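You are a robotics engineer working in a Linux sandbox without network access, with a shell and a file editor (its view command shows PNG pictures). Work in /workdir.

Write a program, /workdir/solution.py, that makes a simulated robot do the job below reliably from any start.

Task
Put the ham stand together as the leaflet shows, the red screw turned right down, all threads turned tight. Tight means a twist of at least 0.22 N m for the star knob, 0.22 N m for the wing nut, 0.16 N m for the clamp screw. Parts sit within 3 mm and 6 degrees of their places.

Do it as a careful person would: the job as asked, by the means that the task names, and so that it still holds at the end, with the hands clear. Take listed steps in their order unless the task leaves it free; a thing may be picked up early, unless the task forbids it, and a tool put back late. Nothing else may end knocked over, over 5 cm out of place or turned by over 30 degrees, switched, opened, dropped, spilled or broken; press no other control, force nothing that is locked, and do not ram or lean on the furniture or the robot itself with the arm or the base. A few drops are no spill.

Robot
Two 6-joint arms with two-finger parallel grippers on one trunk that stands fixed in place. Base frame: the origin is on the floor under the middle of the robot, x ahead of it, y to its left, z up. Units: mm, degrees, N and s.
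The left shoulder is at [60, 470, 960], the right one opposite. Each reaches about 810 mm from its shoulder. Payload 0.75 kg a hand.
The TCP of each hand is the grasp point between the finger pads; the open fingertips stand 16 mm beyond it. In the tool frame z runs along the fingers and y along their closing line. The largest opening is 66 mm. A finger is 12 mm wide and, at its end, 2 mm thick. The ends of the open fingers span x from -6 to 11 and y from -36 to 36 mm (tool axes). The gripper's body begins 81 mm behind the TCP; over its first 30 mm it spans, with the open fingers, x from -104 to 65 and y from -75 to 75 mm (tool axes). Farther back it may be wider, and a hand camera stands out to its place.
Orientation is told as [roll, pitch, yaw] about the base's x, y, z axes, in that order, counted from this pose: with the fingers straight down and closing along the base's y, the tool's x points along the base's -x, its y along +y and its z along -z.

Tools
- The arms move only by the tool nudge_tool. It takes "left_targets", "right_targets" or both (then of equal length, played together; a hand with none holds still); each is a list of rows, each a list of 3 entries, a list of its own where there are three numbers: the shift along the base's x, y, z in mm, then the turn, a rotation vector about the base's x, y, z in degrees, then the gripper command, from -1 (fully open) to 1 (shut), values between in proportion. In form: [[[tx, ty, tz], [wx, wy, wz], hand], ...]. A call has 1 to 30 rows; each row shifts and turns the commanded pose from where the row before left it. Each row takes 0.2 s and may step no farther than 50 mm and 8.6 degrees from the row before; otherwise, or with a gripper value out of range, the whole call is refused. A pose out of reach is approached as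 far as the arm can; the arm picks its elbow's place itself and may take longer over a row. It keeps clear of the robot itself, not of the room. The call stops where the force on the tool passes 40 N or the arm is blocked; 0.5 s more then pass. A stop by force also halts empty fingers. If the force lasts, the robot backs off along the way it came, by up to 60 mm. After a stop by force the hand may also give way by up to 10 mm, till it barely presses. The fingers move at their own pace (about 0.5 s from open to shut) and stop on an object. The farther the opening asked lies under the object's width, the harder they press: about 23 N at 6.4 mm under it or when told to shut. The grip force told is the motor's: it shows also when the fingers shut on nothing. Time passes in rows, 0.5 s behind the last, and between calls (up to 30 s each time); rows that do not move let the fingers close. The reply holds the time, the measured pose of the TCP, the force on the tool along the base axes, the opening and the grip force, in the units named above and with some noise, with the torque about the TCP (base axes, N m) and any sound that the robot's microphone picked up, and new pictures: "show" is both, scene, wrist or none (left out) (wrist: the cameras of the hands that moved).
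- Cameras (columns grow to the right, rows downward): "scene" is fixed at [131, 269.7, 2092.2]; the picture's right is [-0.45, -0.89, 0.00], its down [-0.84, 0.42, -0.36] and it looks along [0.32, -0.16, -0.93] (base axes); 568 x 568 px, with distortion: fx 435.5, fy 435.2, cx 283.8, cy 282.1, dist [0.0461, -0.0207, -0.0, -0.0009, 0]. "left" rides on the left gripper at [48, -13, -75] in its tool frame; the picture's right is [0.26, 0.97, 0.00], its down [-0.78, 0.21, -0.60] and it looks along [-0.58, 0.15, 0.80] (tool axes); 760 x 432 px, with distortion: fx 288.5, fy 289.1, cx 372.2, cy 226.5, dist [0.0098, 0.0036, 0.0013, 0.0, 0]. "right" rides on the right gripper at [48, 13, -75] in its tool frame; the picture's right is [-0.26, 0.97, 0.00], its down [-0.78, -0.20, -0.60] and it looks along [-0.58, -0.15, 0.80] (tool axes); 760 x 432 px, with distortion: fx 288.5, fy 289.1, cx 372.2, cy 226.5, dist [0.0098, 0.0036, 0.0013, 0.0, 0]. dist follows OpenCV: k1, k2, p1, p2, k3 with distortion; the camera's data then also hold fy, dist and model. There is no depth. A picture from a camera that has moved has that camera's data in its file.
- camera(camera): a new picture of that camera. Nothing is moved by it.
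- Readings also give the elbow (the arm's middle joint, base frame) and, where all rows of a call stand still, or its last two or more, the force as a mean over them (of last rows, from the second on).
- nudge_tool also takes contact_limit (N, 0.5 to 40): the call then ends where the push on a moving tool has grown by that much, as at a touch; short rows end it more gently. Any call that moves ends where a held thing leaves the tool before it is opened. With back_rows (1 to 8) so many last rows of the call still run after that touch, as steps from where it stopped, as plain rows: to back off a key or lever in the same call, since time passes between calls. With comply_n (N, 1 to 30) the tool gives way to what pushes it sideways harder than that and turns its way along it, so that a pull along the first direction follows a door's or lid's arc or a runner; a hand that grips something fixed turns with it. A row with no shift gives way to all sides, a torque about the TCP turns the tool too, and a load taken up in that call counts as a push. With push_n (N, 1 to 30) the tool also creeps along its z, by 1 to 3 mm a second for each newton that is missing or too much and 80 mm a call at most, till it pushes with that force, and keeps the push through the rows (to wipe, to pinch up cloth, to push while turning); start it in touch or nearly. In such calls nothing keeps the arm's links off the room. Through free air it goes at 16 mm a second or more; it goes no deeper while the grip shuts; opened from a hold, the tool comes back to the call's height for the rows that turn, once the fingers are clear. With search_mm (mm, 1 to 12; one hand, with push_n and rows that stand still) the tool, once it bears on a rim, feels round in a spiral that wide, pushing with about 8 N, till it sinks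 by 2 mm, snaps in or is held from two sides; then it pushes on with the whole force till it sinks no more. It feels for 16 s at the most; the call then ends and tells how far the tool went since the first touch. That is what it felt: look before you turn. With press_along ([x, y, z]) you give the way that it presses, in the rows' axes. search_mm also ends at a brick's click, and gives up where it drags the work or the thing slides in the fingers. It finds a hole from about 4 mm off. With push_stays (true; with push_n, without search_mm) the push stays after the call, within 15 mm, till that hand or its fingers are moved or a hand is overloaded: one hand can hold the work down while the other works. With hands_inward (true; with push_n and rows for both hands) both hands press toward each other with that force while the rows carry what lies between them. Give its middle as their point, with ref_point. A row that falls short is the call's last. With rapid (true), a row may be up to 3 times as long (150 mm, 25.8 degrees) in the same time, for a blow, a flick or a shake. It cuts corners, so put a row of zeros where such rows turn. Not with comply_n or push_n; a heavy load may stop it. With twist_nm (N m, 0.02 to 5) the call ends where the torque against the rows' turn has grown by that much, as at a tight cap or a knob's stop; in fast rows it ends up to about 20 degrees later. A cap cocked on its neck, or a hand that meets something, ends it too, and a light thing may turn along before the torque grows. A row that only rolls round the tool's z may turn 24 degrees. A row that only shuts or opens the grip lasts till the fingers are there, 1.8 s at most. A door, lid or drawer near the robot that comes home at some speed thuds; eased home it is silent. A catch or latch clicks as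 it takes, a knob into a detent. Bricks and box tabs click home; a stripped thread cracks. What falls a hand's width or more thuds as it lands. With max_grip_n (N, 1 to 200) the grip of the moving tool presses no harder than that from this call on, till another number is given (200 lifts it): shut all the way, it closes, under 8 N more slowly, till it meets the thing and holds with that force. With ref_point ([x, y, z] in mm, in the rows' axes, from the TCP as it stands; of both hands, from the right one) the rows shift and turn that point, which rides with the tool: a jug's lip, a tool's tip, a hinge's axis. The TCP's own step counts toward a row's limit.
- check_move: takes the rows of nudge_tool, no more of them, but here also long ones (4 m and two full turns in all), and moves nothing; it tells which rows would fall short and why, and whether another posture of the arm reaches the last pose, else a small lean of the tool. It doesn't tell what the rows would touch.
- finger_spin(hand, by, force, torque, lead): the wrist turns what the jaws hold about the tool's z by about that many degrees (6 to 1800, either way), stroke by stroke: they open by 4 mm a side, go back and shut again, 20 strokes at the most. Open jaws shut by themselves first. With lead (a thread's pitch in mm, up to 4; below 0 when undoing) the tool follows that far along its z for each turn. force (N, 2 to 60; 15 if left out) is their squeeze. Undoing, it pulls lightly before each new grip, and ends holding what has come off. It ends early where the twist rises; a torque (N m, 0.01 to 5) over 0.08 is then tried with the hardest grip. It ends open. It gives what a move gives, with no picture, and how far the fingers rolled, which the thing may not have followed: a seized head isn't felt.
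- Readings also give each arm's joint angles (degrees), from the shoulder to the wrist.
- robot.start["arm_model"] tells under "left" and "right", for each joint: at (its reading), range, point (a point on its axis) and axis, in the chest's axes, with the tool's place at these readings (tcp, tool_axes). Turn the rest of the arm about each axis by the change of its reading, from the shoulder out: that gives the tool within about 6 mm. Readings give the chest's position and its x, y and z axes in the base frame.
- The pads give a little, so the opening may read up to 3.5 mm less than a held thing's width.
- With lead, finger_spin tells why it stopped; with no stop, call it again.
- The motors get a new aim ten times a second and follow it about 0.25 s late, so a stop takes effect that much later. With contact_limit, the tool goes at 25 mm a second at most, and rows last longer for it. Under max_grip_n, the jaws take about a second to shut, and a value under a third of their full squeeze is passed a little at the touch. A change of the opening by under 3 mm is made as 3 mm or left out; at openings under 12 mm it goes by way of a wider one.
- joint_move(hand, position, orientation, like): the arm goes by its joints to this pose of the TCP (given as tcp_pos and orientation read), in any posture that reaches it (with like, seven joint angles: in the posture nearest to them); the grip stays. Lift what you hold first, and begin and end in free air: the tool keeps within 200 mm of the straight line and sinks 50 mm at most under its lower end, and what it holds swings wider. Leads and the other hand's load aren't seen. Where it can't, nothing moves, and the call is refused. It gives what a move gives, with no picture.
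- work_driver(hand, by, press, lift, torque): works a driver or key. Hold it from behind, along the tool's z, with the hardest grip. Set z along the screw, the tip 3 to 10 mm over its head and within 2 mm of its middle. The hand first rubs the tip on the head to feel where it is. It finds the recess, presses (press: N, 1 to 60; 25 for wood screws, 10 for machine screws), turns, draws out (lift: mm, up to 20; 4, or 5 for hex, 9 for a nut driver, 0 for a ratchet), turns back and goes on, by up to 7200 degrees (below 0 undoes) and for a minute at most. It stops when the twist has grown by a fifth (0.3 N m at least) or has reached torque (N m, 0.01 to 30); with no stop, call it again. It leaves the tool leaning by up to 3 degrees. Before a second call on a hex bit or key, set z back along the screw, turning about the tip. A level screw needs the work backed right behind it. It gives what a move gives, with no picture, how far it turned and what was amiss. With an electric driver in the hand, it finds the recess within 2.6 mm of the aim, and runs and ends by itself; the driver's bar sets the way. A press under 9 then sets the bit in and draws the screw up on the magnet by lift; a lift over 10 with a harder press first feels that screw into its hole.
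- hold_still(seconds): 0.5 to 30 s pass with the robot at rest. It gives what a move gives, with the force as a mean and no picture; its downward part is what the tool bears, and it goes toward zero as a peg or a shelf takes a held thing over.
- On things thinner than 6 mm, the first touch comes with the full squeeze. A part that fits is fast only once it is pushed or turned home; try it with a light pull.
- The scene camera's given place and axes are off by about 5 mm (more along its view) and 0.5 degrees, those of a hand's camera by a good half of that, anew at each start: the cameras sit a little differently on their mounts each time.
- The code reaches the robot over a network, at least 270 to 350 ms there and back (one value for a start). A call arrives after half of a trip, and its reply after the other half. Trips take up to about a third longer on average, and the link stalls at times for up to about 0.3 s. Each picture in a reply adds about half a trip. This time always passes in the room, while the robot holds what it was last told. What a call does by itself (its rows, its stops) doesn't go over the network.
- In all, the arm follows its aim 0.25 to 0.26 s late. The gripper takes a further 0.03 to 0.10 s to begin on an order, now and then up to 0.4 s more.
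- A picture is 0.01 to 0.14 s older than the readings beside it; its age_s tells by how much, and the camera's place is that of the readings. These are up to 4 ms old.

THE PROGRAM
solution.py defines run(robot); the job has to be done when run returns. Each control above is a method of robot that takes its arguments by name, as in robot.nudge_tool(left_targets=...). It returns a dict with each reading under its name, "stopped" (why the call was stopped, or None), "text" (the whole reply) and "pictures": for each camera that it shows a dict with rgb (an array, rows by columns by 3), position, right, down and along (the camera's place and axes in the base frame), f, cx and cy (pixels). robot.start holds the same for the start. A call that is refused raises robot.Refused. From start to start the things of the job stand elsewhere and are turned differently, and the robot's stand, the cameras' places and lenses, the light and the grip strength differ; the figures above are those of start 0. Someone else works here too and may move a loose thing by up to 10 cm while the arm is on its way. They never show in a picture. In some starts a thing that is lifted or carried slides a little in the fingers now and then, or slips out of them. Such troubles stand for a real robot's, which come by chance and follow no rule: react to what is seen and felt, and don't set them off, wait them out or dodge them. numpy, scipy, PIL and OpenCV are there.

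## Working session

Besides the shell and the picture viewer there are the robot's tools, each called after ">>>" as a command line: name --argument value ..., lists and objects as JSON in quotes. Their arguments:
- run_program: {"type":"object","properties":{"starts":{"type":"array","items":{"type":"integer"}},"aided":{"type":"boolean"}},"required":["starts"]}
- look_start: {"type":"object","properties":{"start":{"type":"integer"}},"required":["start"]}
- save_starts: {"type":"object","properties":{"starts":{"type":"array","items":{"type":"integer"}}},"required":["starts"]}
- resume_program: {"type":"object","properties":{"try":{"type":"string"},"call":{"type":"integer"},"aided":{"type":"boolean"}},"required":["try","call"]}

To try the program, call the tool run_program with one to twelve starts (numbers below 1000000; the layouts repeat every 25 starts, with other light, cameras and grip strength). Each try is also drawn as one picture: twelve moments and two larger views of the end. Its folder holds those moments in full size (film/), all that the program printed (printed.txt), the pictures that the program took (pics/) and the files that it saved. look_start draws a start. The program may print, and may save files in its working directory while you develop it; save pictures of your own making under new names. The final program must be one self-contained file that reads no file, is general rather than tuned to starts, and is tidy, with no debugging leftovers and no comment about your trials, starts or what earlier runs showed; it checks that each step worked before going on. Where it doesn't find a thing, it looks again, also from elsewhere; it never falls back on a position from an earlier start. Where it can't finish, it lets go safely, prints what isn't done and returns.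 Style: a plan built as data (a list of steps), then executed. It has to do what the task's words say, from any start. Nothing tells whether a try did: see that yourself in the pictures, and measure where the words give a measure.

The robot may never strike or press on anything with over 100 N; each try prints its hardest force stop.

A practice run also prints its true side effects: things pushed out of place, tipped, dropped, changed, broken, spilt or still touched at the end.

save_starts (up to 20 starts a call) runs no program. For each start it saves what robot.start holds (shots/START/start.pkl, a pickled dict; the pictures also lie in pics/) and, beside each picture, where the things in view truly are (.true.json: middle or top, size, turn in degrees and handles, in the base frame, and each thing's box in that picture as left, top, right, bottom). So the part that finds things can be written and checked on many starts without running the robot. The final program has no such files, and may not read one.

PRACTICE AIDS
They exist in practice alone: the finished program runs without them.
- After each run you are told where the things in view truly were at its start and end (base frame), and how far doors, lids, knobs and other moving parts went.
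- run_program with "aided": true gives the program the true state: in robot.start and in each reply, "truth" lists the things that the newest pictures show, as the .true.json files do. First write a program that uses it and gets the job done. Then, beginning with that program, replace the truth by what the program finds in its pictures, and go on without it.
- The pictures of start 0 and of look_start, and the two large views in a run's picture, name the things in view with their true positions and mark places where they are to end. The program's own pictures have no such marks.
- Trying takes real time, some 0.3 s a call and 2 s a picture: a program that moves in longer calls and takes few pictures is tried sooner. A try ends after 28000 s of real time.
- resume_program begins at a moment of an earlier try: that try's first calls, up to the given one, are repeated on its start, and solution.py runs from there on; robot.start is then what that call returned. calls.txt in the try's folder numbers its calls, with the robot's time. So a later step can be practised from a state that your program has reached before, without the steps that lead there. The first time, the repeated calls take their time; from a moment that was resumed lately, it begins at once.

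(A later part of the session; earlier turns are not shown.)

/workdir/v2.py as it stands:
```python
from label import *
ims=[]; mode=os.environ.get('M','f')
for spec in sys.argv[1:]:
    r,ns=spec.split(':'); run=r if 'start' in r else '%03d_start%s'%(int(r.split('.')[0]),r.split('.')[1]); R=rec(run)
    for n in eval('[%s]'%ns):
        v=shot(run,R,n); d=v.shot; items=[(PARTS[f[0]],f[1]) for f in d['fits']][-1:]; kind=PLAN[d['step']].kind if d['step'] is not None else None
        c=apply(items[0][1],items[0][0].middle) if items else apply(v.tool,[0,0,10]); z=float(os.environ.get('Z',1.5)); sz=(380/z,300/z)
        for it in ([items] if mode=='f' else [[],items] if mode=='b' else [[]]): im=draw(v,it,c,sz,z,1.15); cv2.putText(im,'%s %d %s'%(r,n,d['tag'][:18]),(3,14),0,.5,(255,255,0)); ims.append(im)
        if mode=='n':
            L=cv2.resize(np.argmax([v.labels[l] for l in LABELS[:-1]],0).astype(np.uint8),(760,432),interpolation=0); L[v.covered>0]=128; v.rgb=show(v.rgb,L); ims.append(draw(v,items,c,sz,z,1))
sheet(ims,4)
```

View /workdir/view/a.png

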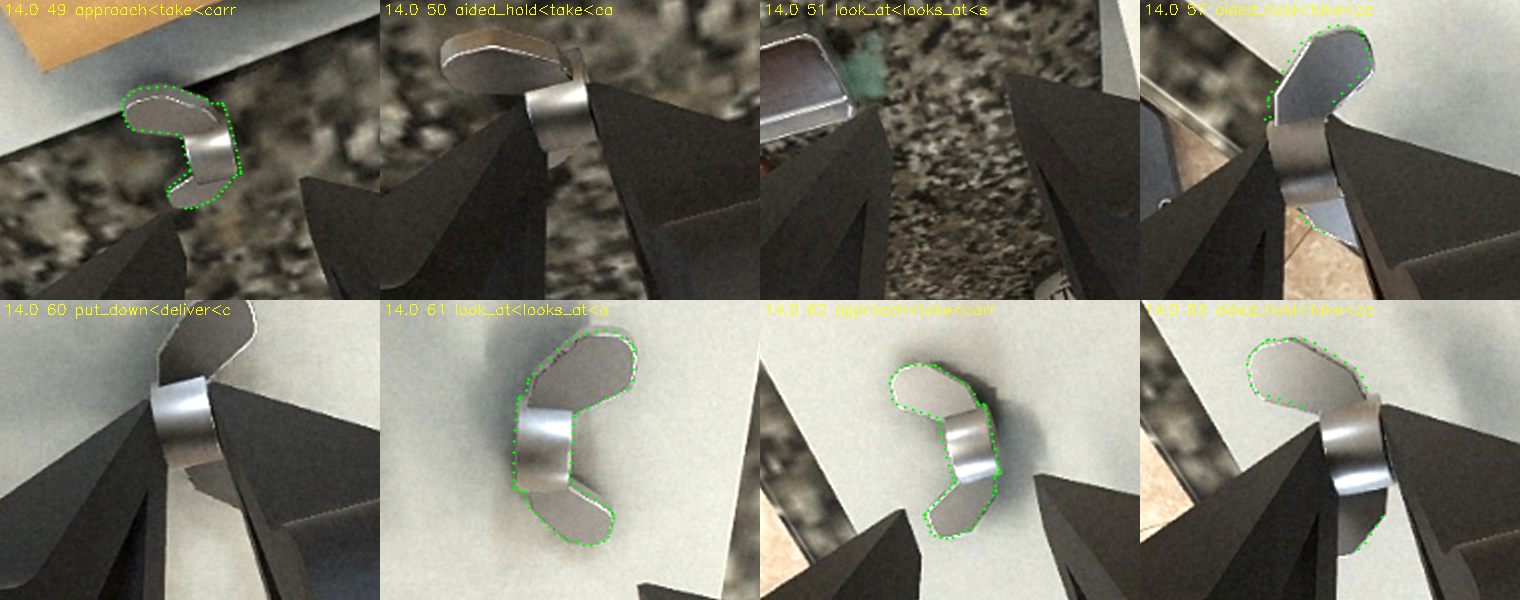

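```bash
cd /workdir; sed -n '/^\[4[6-9][0-9] /,/^\[52[0-9] /p' runs/014_start4/log.txt | cut -c1-150 | head -30; sed -n '/STEP 3/,$p' runs/014_start4/log.txt | cut -c1-170 | grep -v CHECKP
```

```text
[460 792]   locate v127 True moved 6.1 0.84/0.86 truth-0.1+1.0-1.5 tilt 90/87
[460 792]     AID locate off by 6.1 (-42.3 25.7 41.0|83 -53 -73)
[460 792]   pick right at [-52.  24.  41.] cost 11.6 pinch 2 tilt 15 hold (2.5 14.5 5.0|-0 127 -127)
[475 810]     truth-prior (tool) [-2.3 -0.  -0.5] [-1. -1.  1.]
[475 810]   hold v128 open 9.6/10.0
[479 814]     truth-prior (tool) [-1.  -0.9  0.1] [-0. 24.  1.]
[479 814]   hold v130 open 9.6/10.0
[485 822]     truth-prior (tool) [-0.1 -0.9 -0.4] [-1. 41.  2.]
[485 822]   hold v133 open 9.6/10.0
[489 829]     truth-prior (tool) [-0.9  0.8 -0.7] [ -3. -52.  -2.]
[489 829]   hold v135 open 9.6/10.0
[495 837]     truth-prior (tool) [ 0.6 -0.1 -0.5] [ 4. 32. -3.]
[495 837]   hold v138 open 9.6/10.0
[499 843]     truth-prior (tool) [-0.4 -0.2  0.3] [ -0. -52.   4.]
[499 843]   hold v140 open 9.6/10.0
[507 853]     truth-prior (tool) [ 1.4 -0.6 -0.3] [ 0. 18.  1.]
[507 853]   hold v144 open 9.6/10.0
[513 861]     truth-prior (tool) [-0.5 -0.2 -0.3] [ 0. 32. -0.]
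[513 861]   hold v147 open 9.6/10.0
[517 865]     truth-prior (tool) [-0.6  0.9 -0.9] [  0. -53.   0.]
[517 865]   hold v149 open 9.4/10.0
[517 865] FAILED Trouble('the part keeps shifting in the fingers')  ['run', 'do', 'carry_out', 'deliver']
[518 865]   let go at (-65.1 -274.6 38.3|15 -95 -60) F [-3.3 -2.9  0.1]
[522 872] CHECKPOINT next [2] cpu 62 mem 338
[919 1528] STEP 3 cradle in its foot
[923 1534]   board [-0.7 27.7 -0.4] yaw 0.44 (0.9 -144.8 32.2|0 -0 1)
[925 1540]   locate v240 True moved 2.5 0.64/0.73 truth-1.3+1.0+0.0 tilt 0/2
[927 1547]   locate v241 True moved 2.4 0.65/0.81 truth-0.4-0.2-0.8 tilt 0/1
[927 1547]   pick right at [ 148. -551.   29.] cost 0.2 pinch 0 tilt 22 hold (0.0 0.0 34.5|0 158 0)
[944 1568]     truth-prior (tool) [ 0.3 -0.5  1. ] [-1. -1.  1.]
[944 1568]   hold v242 open 37.2/37.0
[950 1577]     truth-prior (tool) [0.1 0.8 1.1] [-1. -1.  1.]
[950 1577]   hold v245 open 37.2/37.0
[950 1577]   board [ 0.1 31.8 -0.5] yaw 0.05 (0.9 -144.6 32.2|0 -0 1)
[968 1605]   enter False calls 18 tilt 24 off (0.7 0.9 0.4|1 -1 -0) F [-3.4 -3.4 11.4]
[971 1608]     truth-prior (tool) [-1.2  0.1  0.5] [ 1. -7. -0.]
[971 1608]   hold v246 open 37.4/37.0
[973 1610]     truth-prior (tool) [-0.1  0.8  0.4] [-2. -1.  1.]
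[973 1610]   hold v247 open 37.4/37.0
[973 1610]   board [ 0.1 30.3 -0.5] yaw 0.03 (0.9 -144.5 32.3|0 -0 0)
[976 1616]   enter True calls 3 tilt 18 off (-0.5 0.1 -8.2|-0 -0 0) F [ 0.1 -0.5  1.1]
[978 1617]   let go at (2.0 -144.4 41.2|0 -1 1) F [-1.7 -0.6  9.4]
[982 1622]   locate v249 True moved 4.9 0.86/0.89 truth+2.5-0.0-1.3 tilt 0/2
[983 1624] STEP 4 drip dish in the recess
[989 1643]   board [ 0.4 14.  -0.6] yaw -0.28
[993 1659]   locate v252 True moved 3.3 0.74/0.94 truth-0.9-0.5+1.6 tilt 0/1
[995 1664]   locate v253 True moved 1.6 0.73/0.94 truth-0.5-0.7+1.8 tilt 0/1
[995 1664]   pick right at [ -35. -435.   15.] cost 2.7 pinch 0 tilt 15 hold (-0.8 0.0 25.7|0 165 0)
[1012 1684]     truth-prior (tool) [-0.1 -0.2 -1.8] [ 1. -0.  0.]
[1012 1684]   hold v254 open 55.1/56.0
[1016 1691]     truth-prior (tool) [-0.  -0.1 -1.2] [-0. -0.  1.]
[1016 1691]   hold v256 open 55.1/56.0
[1016 1691]   put down (-75.0 -450.0 8.0|0 0 100) fall 0.00
[1019 1695]   let go at (-74.6 -450.8 7.4|-0 -0 100) F [ 1.  -2.9 10.1]
[1024 1705]   locate v258 True moved 4.2 0.78/0.88 truth-0.3-1.0+1.1 tilt 0/1
[1026 1710]   locate v259 True moved 2.9 0.74/0.91 truth-0.1-1.0+1.3 tilt 0/1
[1026 1710]   pick right at [ -75. -450.   16.] cost 2.5 pinch 0 tilt 15 hold (-0.8 0.0 25.7|0 165 0)
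[1037 1724]     truth-prior (tool) [ 0.4  0.1 -2. ] [ 0.  0. -0.]
[1037 1724]   hold v260 open 55.1/56.0
[1045 1736]     truth-prior (tool) [ 0.4 -0.   0.4] [0. 0. 1.]
[1045 1736]   hold v264 open 55.1/56.0
[1045 1736]   board [-0.   0.8 -0.1] yaw 0.04
[1055 1751]   enter True calls 10 tilt 16 off (0.7 -1.4 -4.8|-0 -0 0) F [-0.7 -0.3  8. ]
[1057 1752]   let go at (1.6 36.5 28.0|0 -1 90) F [-0.5  0.3  6.3]
[1061 1757]   locate v266 True moved 5.7 0.79/0.94 truth+0.3-4.3+1.4 tilt 0/2
[1061 1757]     AID locate off by 6.0 (1.0 35.0 28.0|0 0 90)
[1062 1759] STEP 5 far steady pin
[1066 1768]   board [ 0.1  0.5 -0.3] yaw 0.38
[1068 1775]   locate v269 False moved 0.0 0.41/0.39 truth+0.1-0.2+1.3 tilt 0/2
[1068 1775]     AID locate off by 1.8 (70.0 -270.0 16.0|0 0 -88)
[1068 1775] FAILED NoWay('the right arm finds no free way')  ['run', 'do', 'carry_out', 'take', 'approach', 'go', 'route']
[1069 1777] STEP 6 near steady pin
[1073 1785]   board [ 0.2  0.1 -0.7] yaw 0.35
[1075 1792]   locate v272 True moved 7.3 0.89/0.75 truth-1.7+0.9+5.5 tilt 0/5
[1075 1792]     AID locate off by 7.3 (70.0 -270.0 16.0|0 0 -88)
[1077 1796]   locate v273 True moved 6.5 0.73/0.71 truth-0.0-0.8+5.6 tilt 0/4
[1077 1796]     AID locate off by 6.5 (70.0 -270.0 16.0|0 0 -88)
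[1077 1796]   pick right at [  70. -270.   46.] cost 0.1 pinch 0 tilt 0 hold (2.5 0.0 52.0|0 180 0)
[1094 1817]     truth-prior (tool) [ 0.7  0.4 -0.3] [ 1. -0. -0.]
[1094 1817]   hold v274 open 10.9/12.0
[1102 1826]     truth-prior (tool) [0.  0.  0.8] [ 0. -0. -0.]
[1102 1826]   hold v278 open 10.9/12.0
[1102 1826]   board [ 0.3 -0.  -0.7] yaw 0.23
[1107 1834]   enter True calls 5 tilt 1 off (0.1 0.3 -5.4|1 -0 0) F [0.5 1.1 1.1]
[1109 1835]   let go at (-53.7 -61.9 16.8|1 -1 -74) F [-0.3  1.   9. ]
[1113 1840]   locate v280 False moved 0.0 0.16/0.18 truth+0.5+0.3+1.9 tilt 0/0
[1113 1840]     AID locate off by 2.0 (-54.0 -62.0 17.0|0 0 -75)
```

```bash
cd /workdir && sed -n '/STEP 15/,/STEP 16/p;/STEP 17/,$p' runs/014_start1/log.txt | cut -c1-150 | grep -v CHECKP; grep -h -E "enter|AID|!" runs/014_start[135]/log.txt | cut -c1-120
```

```text
[453 800] STEP 15 far star knob
[457 806]   board [-0.6  0.1  0.6] yaw 0.04
[459 813]   locate v128 True moved 0.8 0.96/0.91 truth+0.0-0.1+0.2 tilt 0/0
[461 817]   locate v129 True moved 0.6 0.95/0.92 truth-0.3-0.3-0.3 tilt 0/0
[461 817]   pick left at [-69. 244.  21.] cost 0.2 pinch 0 tilt 45 hold (-2.5 0.0 27.5|0 135 0)
[478 837]     truth-prior (tool) [-1.  -0.2 -0.3] [ 1. -0. -0.]
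[478 837]   hold v130 open 28.3/29.0
[486 847]     truth-prior (tool) [-0.9 -0.7  0.3] [ 1. -0.  0.]
[486 847]   hold v134 open 28.3/29.0
[486 847]   board [-1.   0.1  0.6] yaw 0.19
[498 864]   enter True calls 12 tilt 46 off (2.0 0.4 -6.4|-0 -1 -1) F [ 2.3 -0.7  2.4]
[500 868]   let go at (47.4 154.8 199.3|-1 -1 -93) F [-8.5  3.5 -3.6]
[504 873]   locate v136 False moved 0.0 0.28/0.51 truth+0.5-0.1+1.2 tilt 0/1
[504 873]     AID locate off by 1.6 (48.0 155.0 200.5|-0 -0 -93)
[504 873]   turning left tilt 48 (390.0, 125)
[508 883]   thread v137 z 200.5->200.5 yaw -93->-93 truth+1.7-0.3+0.0 tilt 0/0
[510 890]     stroke True turned -125 open 28.3 F [-5.8  1.3 -3.4] T [ 0.31 -0.34  0.12]
[513 900]     stroke True turned -124 open 28.3 F [-5.   1.3 -2.8] T [-0.01 -0.02  0.05]
[515 910]     stroke True turned -124 open 28.5 F [-2.5  0.2 -1.1] T [ 0.16 -0.33  0.15]
[521 924]     stroke True turned -124 open 28.3 F [-3.7  2.1  0.5] T [ 0.06 -0.07  0.11]
[524 934]     stroke True turned -124 open 28.5 F [-5.2  1.5 -0.1] T [ 0.02 -0.06  0.05]
[527 946]     stroke True turned -125 open 28.5 F [-5.5  2.3 -0.3] T [ 0.19 -0.27  0.07]
[529 951]   thread v138 z 197.9->197.9 yaw -119->-119 truth+1.7-0.3-0.4 tilt 0/0
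[529 951]     AID thread (48.0 155.0 197.5|-0 -0 -97)
[530 956]     stroke True turned -124 open 28.3 F [-5.1  1.2 -4.1] T [ 0.14 -0.35  0.06]
[532 966]     stroke True turned -124 open 28.3 F [-7.1  4.5 -2.6] T [ 0.03 -0.39  0.08]
[536 978]     stroke True turned -125 open 28.3 F [-6.7  2.9 -2.4] T [ 0.1  -0.44  0.08]
[541 990]     stroke True turned -125 open 28.5 F [-1.6 -1.1  0.5] T [-0.01 -0.05  0.13]
[546 1003]     stroke True turned -124 open 28.3 F [-4.5  2.  -2.7] T [ 0.3  -0.11  0.07]
[549 1014]     stroke True turned -125 open 28.3 F [-3.6  1.1 -0.7] T [ 0.22 -0.17  0.09]
[551 1019]   thread v139 z 194.9->194.9 yaw -123->-123 truth+1.7-0.3+0.6 tilt 0/0
[551 1019]     AID thread (48.0 155.0 195.5|-0 -0 -97)
[552 1024]     stroke True turned -124 open 28.3 F [-6.4  2.9  0.2] T [ 0.17 -0.37  0.1 ]
[556 1037]     stroke True turned -125 open 28.3 F [-3.9  0.9  0.5] T [ 0.03 -0.03  0.11]
[560 1049]     stroke True turned -125 open 28.3 F [-4.4  1.4 -1.6] T [ 0.22 -0.19  0.1 ]
[564 1061]     stroke True turned -124 open 28.3 F [-2.4 -0.6 -3.4] T [ 0.3  -0.12  0.12]
[568 1074]     stroke True turned -124 open 28.3 F [-2.8 -0.4  0.1] T [0.18 0.07 0.12]
[571 1084]     stroke False turned -63 open 28.3 F [0.3 0.7 0.1] T [-0.12  0.1  -0.33]
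[573 1087]   thread v140 z 193.6->193.6 yaw -62->-62 truth+1.7-0.3-1.1 tilt 0/0
[573 1087]     AID thread (48.0 155.0 192.5|0 0 -34)
[575 1090]     stroke False turned -12 open 28.3 F [-1.3  4.1 -3.8] T [-0.25 -0.15 -0.51]
[577 1092]   thread v141 z 193.6->193.6 yaw -46->-46 truth+1.7-0.3-1.1 tilt 0/0
[577 1092]     AID thread (48.0 155.0 192.5|0 0 -42)
[579 1096] STEP 16 near star knob
[697 1387] STEP 17 red clamp screw
[701 1394]   board [0.3 1.1 0.4] yaw -0.04 (-0.8 155.3 180.6|-2 1 1)
[704 1406]   locate v160 True moved 2.3 0.78/0.87 
[706 1411]   locate v161 True moved 1.9 0.73/0.85 
[706 1411]   pick right at [   3. -237.   21.] cost 12.4 pinch 0 tilt 30 hold (-12.5 0.0 40.5|0 90 0)
[723 1430]   hold v162 open 24.9/25.5
[731 1443]   hold v166 open 24.9/25.5
[731 1443]   put down (21.2 -58.7 46.3|-109 -19 104) fall 6.00
[734 1447]   let go at (21.1 -58.5 52.9|-109 -19 104) F [ 0.4 -0.2  0.5]
[742 1469]   locate v168 True moved 9.9 0.69/0.91 
[744 1474]   locate v169 True moved 1.5 0.77/0.91 
[744 1474]   pick left at [  3. -52.  42.] cost 1.8 pinch 1 tilt 45 hold (0.0 -6.9 45.0|-110 -110 -30)
[756 1488]   hold v170 open 28.5/30.0
[762 1500]   hold v173 open 28.5/30.0
[762 1500]   board [ 0.4 -0.5  0.2] yaw 0.17 (-0.4 155.0 180.6|-2 1 0)
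[770 1512]   enter True calls 8 tilt 28 off (-1.7 0.3 -4.0|0 -0 -0) F [ 1.7 -1.9  0.5]
[772 1514]   let go at (0.1 155.4 186.6|-3 -0 -114) F [ 3.2 -3.2  3.1]
[776 1519]   locate v175 True moved 4.8 0.89/0.82 
[776 1519]   turning left tilt 30 (385.0, 50)
[780 1533]   thread v176 z 183.9->176.3 yaw -115->-113 
[787 1542]     stroke True turned -49 open 27.7 F [ 2.3 -2.2  3.6] T [0.33 0.04 0.07]
[789 1548]     stroke True turned -50 open 24.9 F [ 2.1 -2.   4.6] T [ 0.19 -0.01  0.08]
[793 1555]     stroke True turned -50 open 25.1 F [ 2.7 -3.9  3.5] T [0.15 0.12 0.07]
[801 1567]     stroke True turned -49 open 27.0 F [ 3.4 -3.2  4.3] T [0.04 0.16 0.1 ]
[804 1573]     stroke True turned -50 open 28.1 F [ 4.1 -4.7  4.3] T [0.08 0.11 0.09]
[808 1582]     stroke True turned -50 open 28.5 F [ 2.9 -2.5  4.2] T [0.04 0.07 0.12]
[810 1584]   thread v177 z 175.2->175.2 yaw -50->-53 
[811 1588]     stroke True turned -49 open 27.7 F [ 1.8 -3.1  0.9] T [0.01 0.02 0.07]
[813 1593]     stroke True turned -49 open 25.1 F [ 0.9 -0.5  3.3] T [0.28 0.22 0.09]
[816 1599]     stroke True turned -50 open 25.3 F [ 3.2 -1.8  2.4] T [0.06 0.05 0.13]
[818 1604]     stroke True turned -49 open 27.2 F [ 2.4 -1.9  3.2] T [0.17 0.12 0.09]
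[822 1612]     stroke True turned -50 open 28.1 F [ 0.7 -0.5  2.5] T [0.19 0.08 0.1 ]
[826 1619]     stroke True turned -50 open 28.5 F [ 3.4 -4.2  4.5] T [0.22 0.14 0.04]
[828 1622]   thread v178 z 174.2->173.9 yaw 10->9 
[830 1626]     stroke True turned -49 open 27.7 F [ 2.2 -3.4  2.5] T [ 0.11 -0.08  0.1 ]
[833 1632]     stroke True turned -49 open 25.1 F [ 1.2 -0.2  3.6] T [ 0.08 -0.02  0.1 ]
[835 1638]     stroke True turned -49 open 25.3 F [ 2.6 -2.3  4.2] T [0.07 0.15 0.09]
[837 1643]     stroke True turned -50 open 27.2 F [ 4.6 -2.9  2.7] T [ 0.06 -0.1   0.04]
[842 1652]     stroke True turned -50 open 28.3 F [ 4.5 -5.2  0.8] T [ 0.33 -0.27  0.09]
[845 1658]     stroke True turned -50 open 28.5 F [ 3.5 -2.5  4.8] T [0.17 0.16 0.07]
[847 1661]   thread v179 z 172.8->173.3 yaw 71->68 
[848 1664]     stroke True turned -49 open 27.7 F [ 1.2 -1.6  3.9] T [0.04 0.07 0.13]
[850 1669]     stroke True turned -49 open 25.1 F [ 3.  -2.7  3.2] T [0.31 0.07 0.11]
[852 1675]     stroke True turned -49 open 25.3 F [ 3.3 -2.8  2.8] T [ 0.21 -0.01  0.09]
[854 1680]     stroke True turned -49 open 27.2 F [ 0.9 -0.6  3.4] T [0.04 0.   0.1 ]
[857 1687]     stroke True turned -50 open 28.1 F [ 2.5 -2.3  4.7] T [0.16 0.16 0.11]
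[863 1696]     stroke True turned -50 open 28.5 F [ 5.7 -5.6  2.4] T [0.08 0.1  0.07]
[865 1699]   thread v180 z 172.3->172.1 yaw 133->128 
[868 1704]     stroke True turned -49 open 27.7 F [ 6.  -5.7  3.7] T [0.12 0.06 0.06]
[871 1711]     stroke True turned -49 open 25.1 F [-0.3 -0.8  2.9] T [0.08 0.09 0.09]
[873 1716]     stroke True turned -49 open 25.5 F [-0.3 -0.4  2.3] T [0.21 0.01 0.11]
[876 1722]     stroke True turned -50 open 27.2 F [ 2.4 -3.6  3.2] T [ 0.28 -0.06  0.08]
[878 1728]     stroke True turned -49 open 28.3 F [ 1.3 -0.4  1.8] T [ 0.09 -0.09  0.1 ]
[880 1733]     stroke True turned -49 open 28.3 F [ 2.2 -3.4  3.6] T [0.14 0.16 0.1 ]
[882 1736]   thread v181 z 171.0->171.1 yaw -168->-167 
[883 1739]     stroke True turned -49 open 27.4 F [-0.6 -0.6  3.4] T [0.2  0.05 0.11]
[885 1744]     stroke True turned -49 open 25.1 F [ 2.5 -1.1  3. ] T [ 0.03 -0.03  0.1 ]
[887 1749]     stroke True turned -50 open 25.6 F [ 3.6 -3.3  4.1] T [ 0.23 -0.11  0.06]
[889 1755]     stroke True turned -49 open 27.4 F [ 2.8 -2.1  3.9] T [0.05 0.16 0.07]
[891 1761]     stroke True turned -49 open 28.3 F [ 2.  -1.7  3.3] T [0.25 0.15 0.09]
[893 1766]     stroke True turned -49 open 28.3 F [ 3.  -2.7  3.5] T [0.17 0.17 0.08]
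[895 1769]   thread v182 z 170.1->170.0 yaw -103->-108 
[896 1772]     stroke True turned -49 open 27.4 F [ 1.8 -1.9  2.4] T [0.16 0.13 0.08]
[898 1777]     stroke True turned -50 open 25.1 F [ 2.7 -2.6  3.9] T [0.08 0.06 0.09]
[900 1783]     stroke True turned -49 open 25.5 F [ 1.  -2.6  3.6] T [0.14 0.04 0.08]
[904 1790]     stroke True turned -50 open 27.2 F [ 4.4 -3.4  3.8] T [0.08 0.13 0.08]
[908 1798]     stroke True turned -50 open 28.3 F [ 2.6 -3.1  3.2] T [0.15 0.08 0.1 ]
[910 1803]     stroke True turned -49 open 28.5 F [ 2.5 -2.6  2.3] T [0.06 0.04 0.09]
[912 1806]   thread v183 z 168.9->168.8 yaw -44->-50 
[914 1811]     stroke True turned -50 open 27.6 F [ 1.2 -1.8  2.7] T [0.27 0.06 0.27]
[916 1815]     stroke False turned -20 open 24.9 F [-0.2  2.6 -0.6] T [-0.15  0.08 -0.37]
[918 1817]   thread v184 z 168.6->169.0 yaw -119->-112 
[921 1822]     stroke False turned -20 open 24.9 F [-1.3  1.8 -1.2] T [-0.16 -0.01 -0.37]
[923 1824]   thread v185 z 168.9->168.7 yaw -131->-112 
[128 289]   enter True calls 8 tilt 53 off (-0.1 0.2 -7.0|-0 -1 0) F [ 5.5 -1.7  2.7]
[134 299]     AID locate off by 12.0 (48.0 155.0 33.0|-0 -0 -93)
[172 356]   enter True calls 8 tilt 31 off (0.3 1.1 -5.5|0 -1 -0) F [ 3.6 -1.7  3. ]
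[178 364]     AID locate off by 0.5 (-48.0 155.0 33.0|-0 -0 -90)
[221 429]   enter True calls 11 tilt 53 off (1.4 -0.4 -7.3|1 -1 0) F [-1.4 -1.2 -1.6]
[227 440]     AID locate off by 4.6 (49.0 155.0 43.0|0 0 -90)
[265 497]   enter True calls 9 tilt 53 off (0.0 -0.5 -5.2|-0 -0 -0) F [-0.1  1.  -1. ]
[282 532]     AID locate off by 34.1 (13.0 374.0 8.0|0 0 -90)
[318 585]   enter True calls 8 tilt 46 off (-0.5 -0.3 -7.0|-1 1 0) F [ 3.5 -3.7  2.5]
[324 593]     AID locate off by 7.0 (0.0 155.0 123.0|0 0 180)
[331 609]     AID locate off by 0.3 (-100.0 334.0 8.0|0 0 -3)
[366 662]   enter True calls 9 tilt 68 off (-1.0 0.1 4.2|0 1 -0) F [ 0.3 -1.1 -0.1]
[372 669]     AID locate off by 1.4 (48.0 155.0 181.0|143 -110 -0)
[379 686]     AID locate off by 44.9 (-60.0 572.0 30.0|-57 171 0)
[404 726]   enter True calls 6 tilt 28 off (-0.0 0.1 -3.9|-0 0 -0) F [ 3.9 -4.   1.4]
[410 734]     AID locate off by 1.7 (-47.0 155.0 151.0|-0 -0 -180)
[446 792]   enter True calls 10 tilt 30 off (-0.6 -0.8 -4.5|-1 0 0) F [-0.4  0.4 -1.1]
[498 864]   enter True calls 12 tilt 46 off (2.0 0.4 -6.4|-0 -1 -1) F [ 2.3 -0.7  2.4]
[504 873]     AID locate off by 1.6 (48.0 155.0 200.5|-0 -0 -93)
[529 951]     AID thread (48.0 155.0 197.5|-0 -0 -97)
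[551 1019]     AID thread (48.0 155.0 195.5|-0 -0 -97)
[573 1087]     AID thread (48.0 155.0 192.5|0 0 -34)
[577 1092]     AID thread (48.0 155.0 192.5|0 0 -42)
[616 1161]   enter True calls 8 tilt 30 off (-0.8 -0.3 -5.7|-0 -0 -0) F [ 3.4 -5.1  3.8]
[622 1168]     AID locate off by 4.4 (-48.0 155.0 200.5|0 0 147)
[770 1512]   enter True calls 8 tilt 28 off (-1.7 0.3 -4.0|0 -0 -0) F [ 1.7 -1.9  0.5]
[125 277]   enter True calls 7 tilt 43 off (-0.5 -0.1 -6.2|0 -0 0) F [ 5.5 -2.4  2.2]
[131 287]     AID locate off by 0.8 (48.0 155.0 33.0|0 0 105)
[174 349]   enter True calls 9 tilt 46 off (0.5 -0.2 -3.6|-0 -1 -0) F [ 3.7 -1.5  1.9]
[180 358]     AID locate off by 10.3 (-48.0 155.0 33.0|-0 -0 -90)
[217 419]   enter True calls 9 tilt 60 off (-0.1 0.1 -6.5|0 -0 0) F [-0.2  0.8  0.9]
[261 492]   enter True calls 7 tilt 83 off (-1.3 0.8 -5.9|-0 -0 0) F [ 0.3 -1.3  1.3]
[304 558]   enter True calls 8 tilt 45 off (0.0 0.7 -4.9|0 0 0) F [-1.9 -0.5  3.4]
[310 566]     AID locate off by 6.9 (0.0 155.0 123.0|0 0 180)
[345 628]   enter True calls 4 tilt 30 off (0.4 0.6 -7.1|-1 0 -0) F [ 7.6 -2.6  2.2]
[351 636]     AID locate off by 0.8 (48.0 155.0 151.0|0 0 105)
[394 701]   enter True calls 10 tilt 23 off (-0.8 -0.3 7.3|-0 -0 -0) F [ 0.1 -1.   1.9]
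[400 709]     AID locate off by 1.4 (-47.0 155.0 181.0|46 174 0)
[438 767]   enter True calls 11 tilt 15 off (1.6 0.6 -5.8|0 -0 -0) F [0.7 0.1 1.2]
[444 774]     AID locate off by 26.7 (0.0 154.0 181.0|0 0 180)
[485 847]   enter True calls 10 tilt 40 off (0.7 -0.4 -3.6|0 0 -0) F [-3.1  0.3  4.7]
[495 868]     AID thread (48.0 155.0 200.5|0 0 154)
[523 992]     AID thread (48.0 156.0 194.5|0 0 -76)
[537 1037]     AID thread (48.0 155.0 192.5|0 0 134)
[542 1043]     AID thread (48.0 155.0 192.5|0 0 138)
[582 1108]   enter True calls 7 tilt 52 off (-0.9 -1.4 -5.7|-0 -0 -0) F [-1.2 -0.5  2. ]
[588 1118]     AID locate off by 11.2 (-48.0 155.0 199.5|-0 -0 -121)
[592 1130]     AID thread (-48.0 155.0 199.5|-0 -0 -121)
[719 1444]   enter False calls 18 tilt 32 off (0.7 -2.8 -0.8|-1 0 0) F [ 0.2 -0.2  4.8]
[738 1472]   enter False calls 16 tilt 31 off (-0.4 -2.6 -1.0|-1 -0 -0) F [-0.3 -0.7  5. ]
[759 1502]   enter False calls 18 tilt 31 off (0.8 -3.1 -1.0|-1 -0 -0) F [ 0.8 -3.3  7. ]
[807 1579]   enter True calls 11 tilt 15 off (-0.3 -1.9 -7.1|-0 -0 -0) F [ 2.9 -0.9  2.7]
[124 293]     AID locate off by 1.3 (-71.9 549.9 7.5|-25 -0 7)
[152 334]   enter True calls 8 tilt 52 off (-0.3 1.1 -5.0|-0 -0 0) F [1.1 0.1 1.4]
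[158 344]     AID locate off by 12.6 (48.0 155.0 33.0|-0 -0 -91)
[165 358]     AID locate off by 4.2 (-72.0 265.0 8.0|0 0 -12)
[198 411]   enter True calls 3 tilt 36 off (-1.5 -0.1 -5.4|-0 -0 -0) F [ 4.2 -1.   4. ]
[204 422]     AID locate off by 0.2 (-48.0 155.0 33.0|0 0 75)
[247 490]   enter True calls 9 tilt 59 off (0.3 0.6 -5.8|1 1 -0) F [-0.2  1.   1. ]
[296 568]   enter True calls 8 tilt 60 off (-0.1 0.9 -4.9|0 -1 -0) F [ 0.8 -0.9  1.3]
[343 644]   enter True calls 8 tilt 7 off (-0.2 0.0 -9.8|0 0 0) F [ 4.3 -3.3  2.6]
[349 652]     AID locate off by 0.5 (-0.0 155.0 123.0|0 0 0)
[387 717]   enter True calls 8 tilt 30 off (-1.0 0.3 -6.4|0 -0 0) F [ 4.5 -1.8  1.7]
[393 725]     AID locate off by 1.5 (49.0 155.0 151.0|0 0 105)
[400 742]     AID locate off by 11.1 (-125.0 436.0 0.0|0 0 30)
[436 791]   enter True calls 8 tilt 30 off (-0.6 0.3 -6.2|-0 -0 0) F [ 3.7 -1.   1.4]
[442 799]     AID locate off by 2.0 (-48.0 154.0 151.0|0 0 105)
[449 812]     AID locate off by 5.5 (-26.5 467.7 13.0|-6 -0 122)
[484 859]   enter True calls 9 tilt 15 off (-0.0 -0.2 -6.4|0 -0 0) F [-1.   1.4 -1.8]
[524 916]   enter True calls 8 tilt 15 off (0.7 -0.6 -5.3|-0 -0 -0) F [ 6.7 -2.3  5.5]
[530 925]     AID locate off by 4.8 (48.0 155.0 200.5|-0 -0 -107)
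[625 1177]   enter True calls 8 tilt 38 off (0.9 -0.6 -5.3|-1 -0 -0) F [ 1.7 -3.8  3.4]
[631 1187]     AID locate off by 1.3 (-49.0 156.0 199.5|-0 -0 -120)
[756 1516]   enter True calls 12 tilt 8 off (-0.2 -0.2 -7.7|-0 0 -0) F [-2.7  1.8 -2.8]
```

```bash
cd /workdir && tail -3 train2.log; ps aux | grep train.py | head -3; nproc; free -m; wc src/*.py; ls
```

```text
14000 [0.5474 0.0303] [0.1851 0.0106] 3003
16000 [0.5305 0.0287] [0.1841 0.0102] 3398
18000 [0.5266 0.0283] [0.186  0.0108] 3808
agent     7223  0.0  0.0   4324  2588 ?        S    03:02   0:00 grep train.py
2
               total        used        free      shared  buff/cache   available
Mem:            3984         817        2847          13         567        3167
Swap:              0           0           0
    15     45    362 src/00_head.py
   168    769   5827 src/10_geometry.py
   126    950   6949 src/20_shapes.py
   205   1266  10098 src/30_arm.py
   135    834   7202 src/35_room.py
    58    330   2848 src/38_net.py
   201   1255  10617 src/40_camera.py
   180   1369  10547 src/55_fit.py
    61    446   3340 src/60_routes.py
   264   1769  14299 src/65_grasps.py
   195   1243  10279 src/70_bench.py
   322   1842  15908 src/80_job.py
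    39    290   2114 src/90_plan.py
    15     34    397 src/95_run.py
   807    820  97042 src/99_weights.py
  2791  13262 197829 total
align.py
ba.py
boards.json
build.py
cal0.pkl
cal0.py
calall.log
calall.py
cfg.py
cloud.npy
data
dev.py
dev_aid.py
dev_arm.py
dev_log.py
dev_run.py
diag1.py
diag2.py
dims.py
e1.py
e2.py
e3.py
exp1.py
export.py
finger.py
fitkin.py
lab1.py
lab2.py
label.py
lag.py
lib0.py
meas.py
mk.sh
n_tmp.pkl
net1.pkl
net2.pkl
net2.pkl.ema
net2_0.pkl
ortho.pkl
ortho.py
pics
runs
shots
solution.py
src
start0
t.py
t1.py
t2.py
ta.log
tab.py
tab2.py
tb.log
tbord.py
tc.log
td.log
tper.py
tplan.py
train.py
train1.log
train2.log
tseg.py
tvis.py
v1.py
v2.py
view
vw.py
vw2.py
widen.py
```

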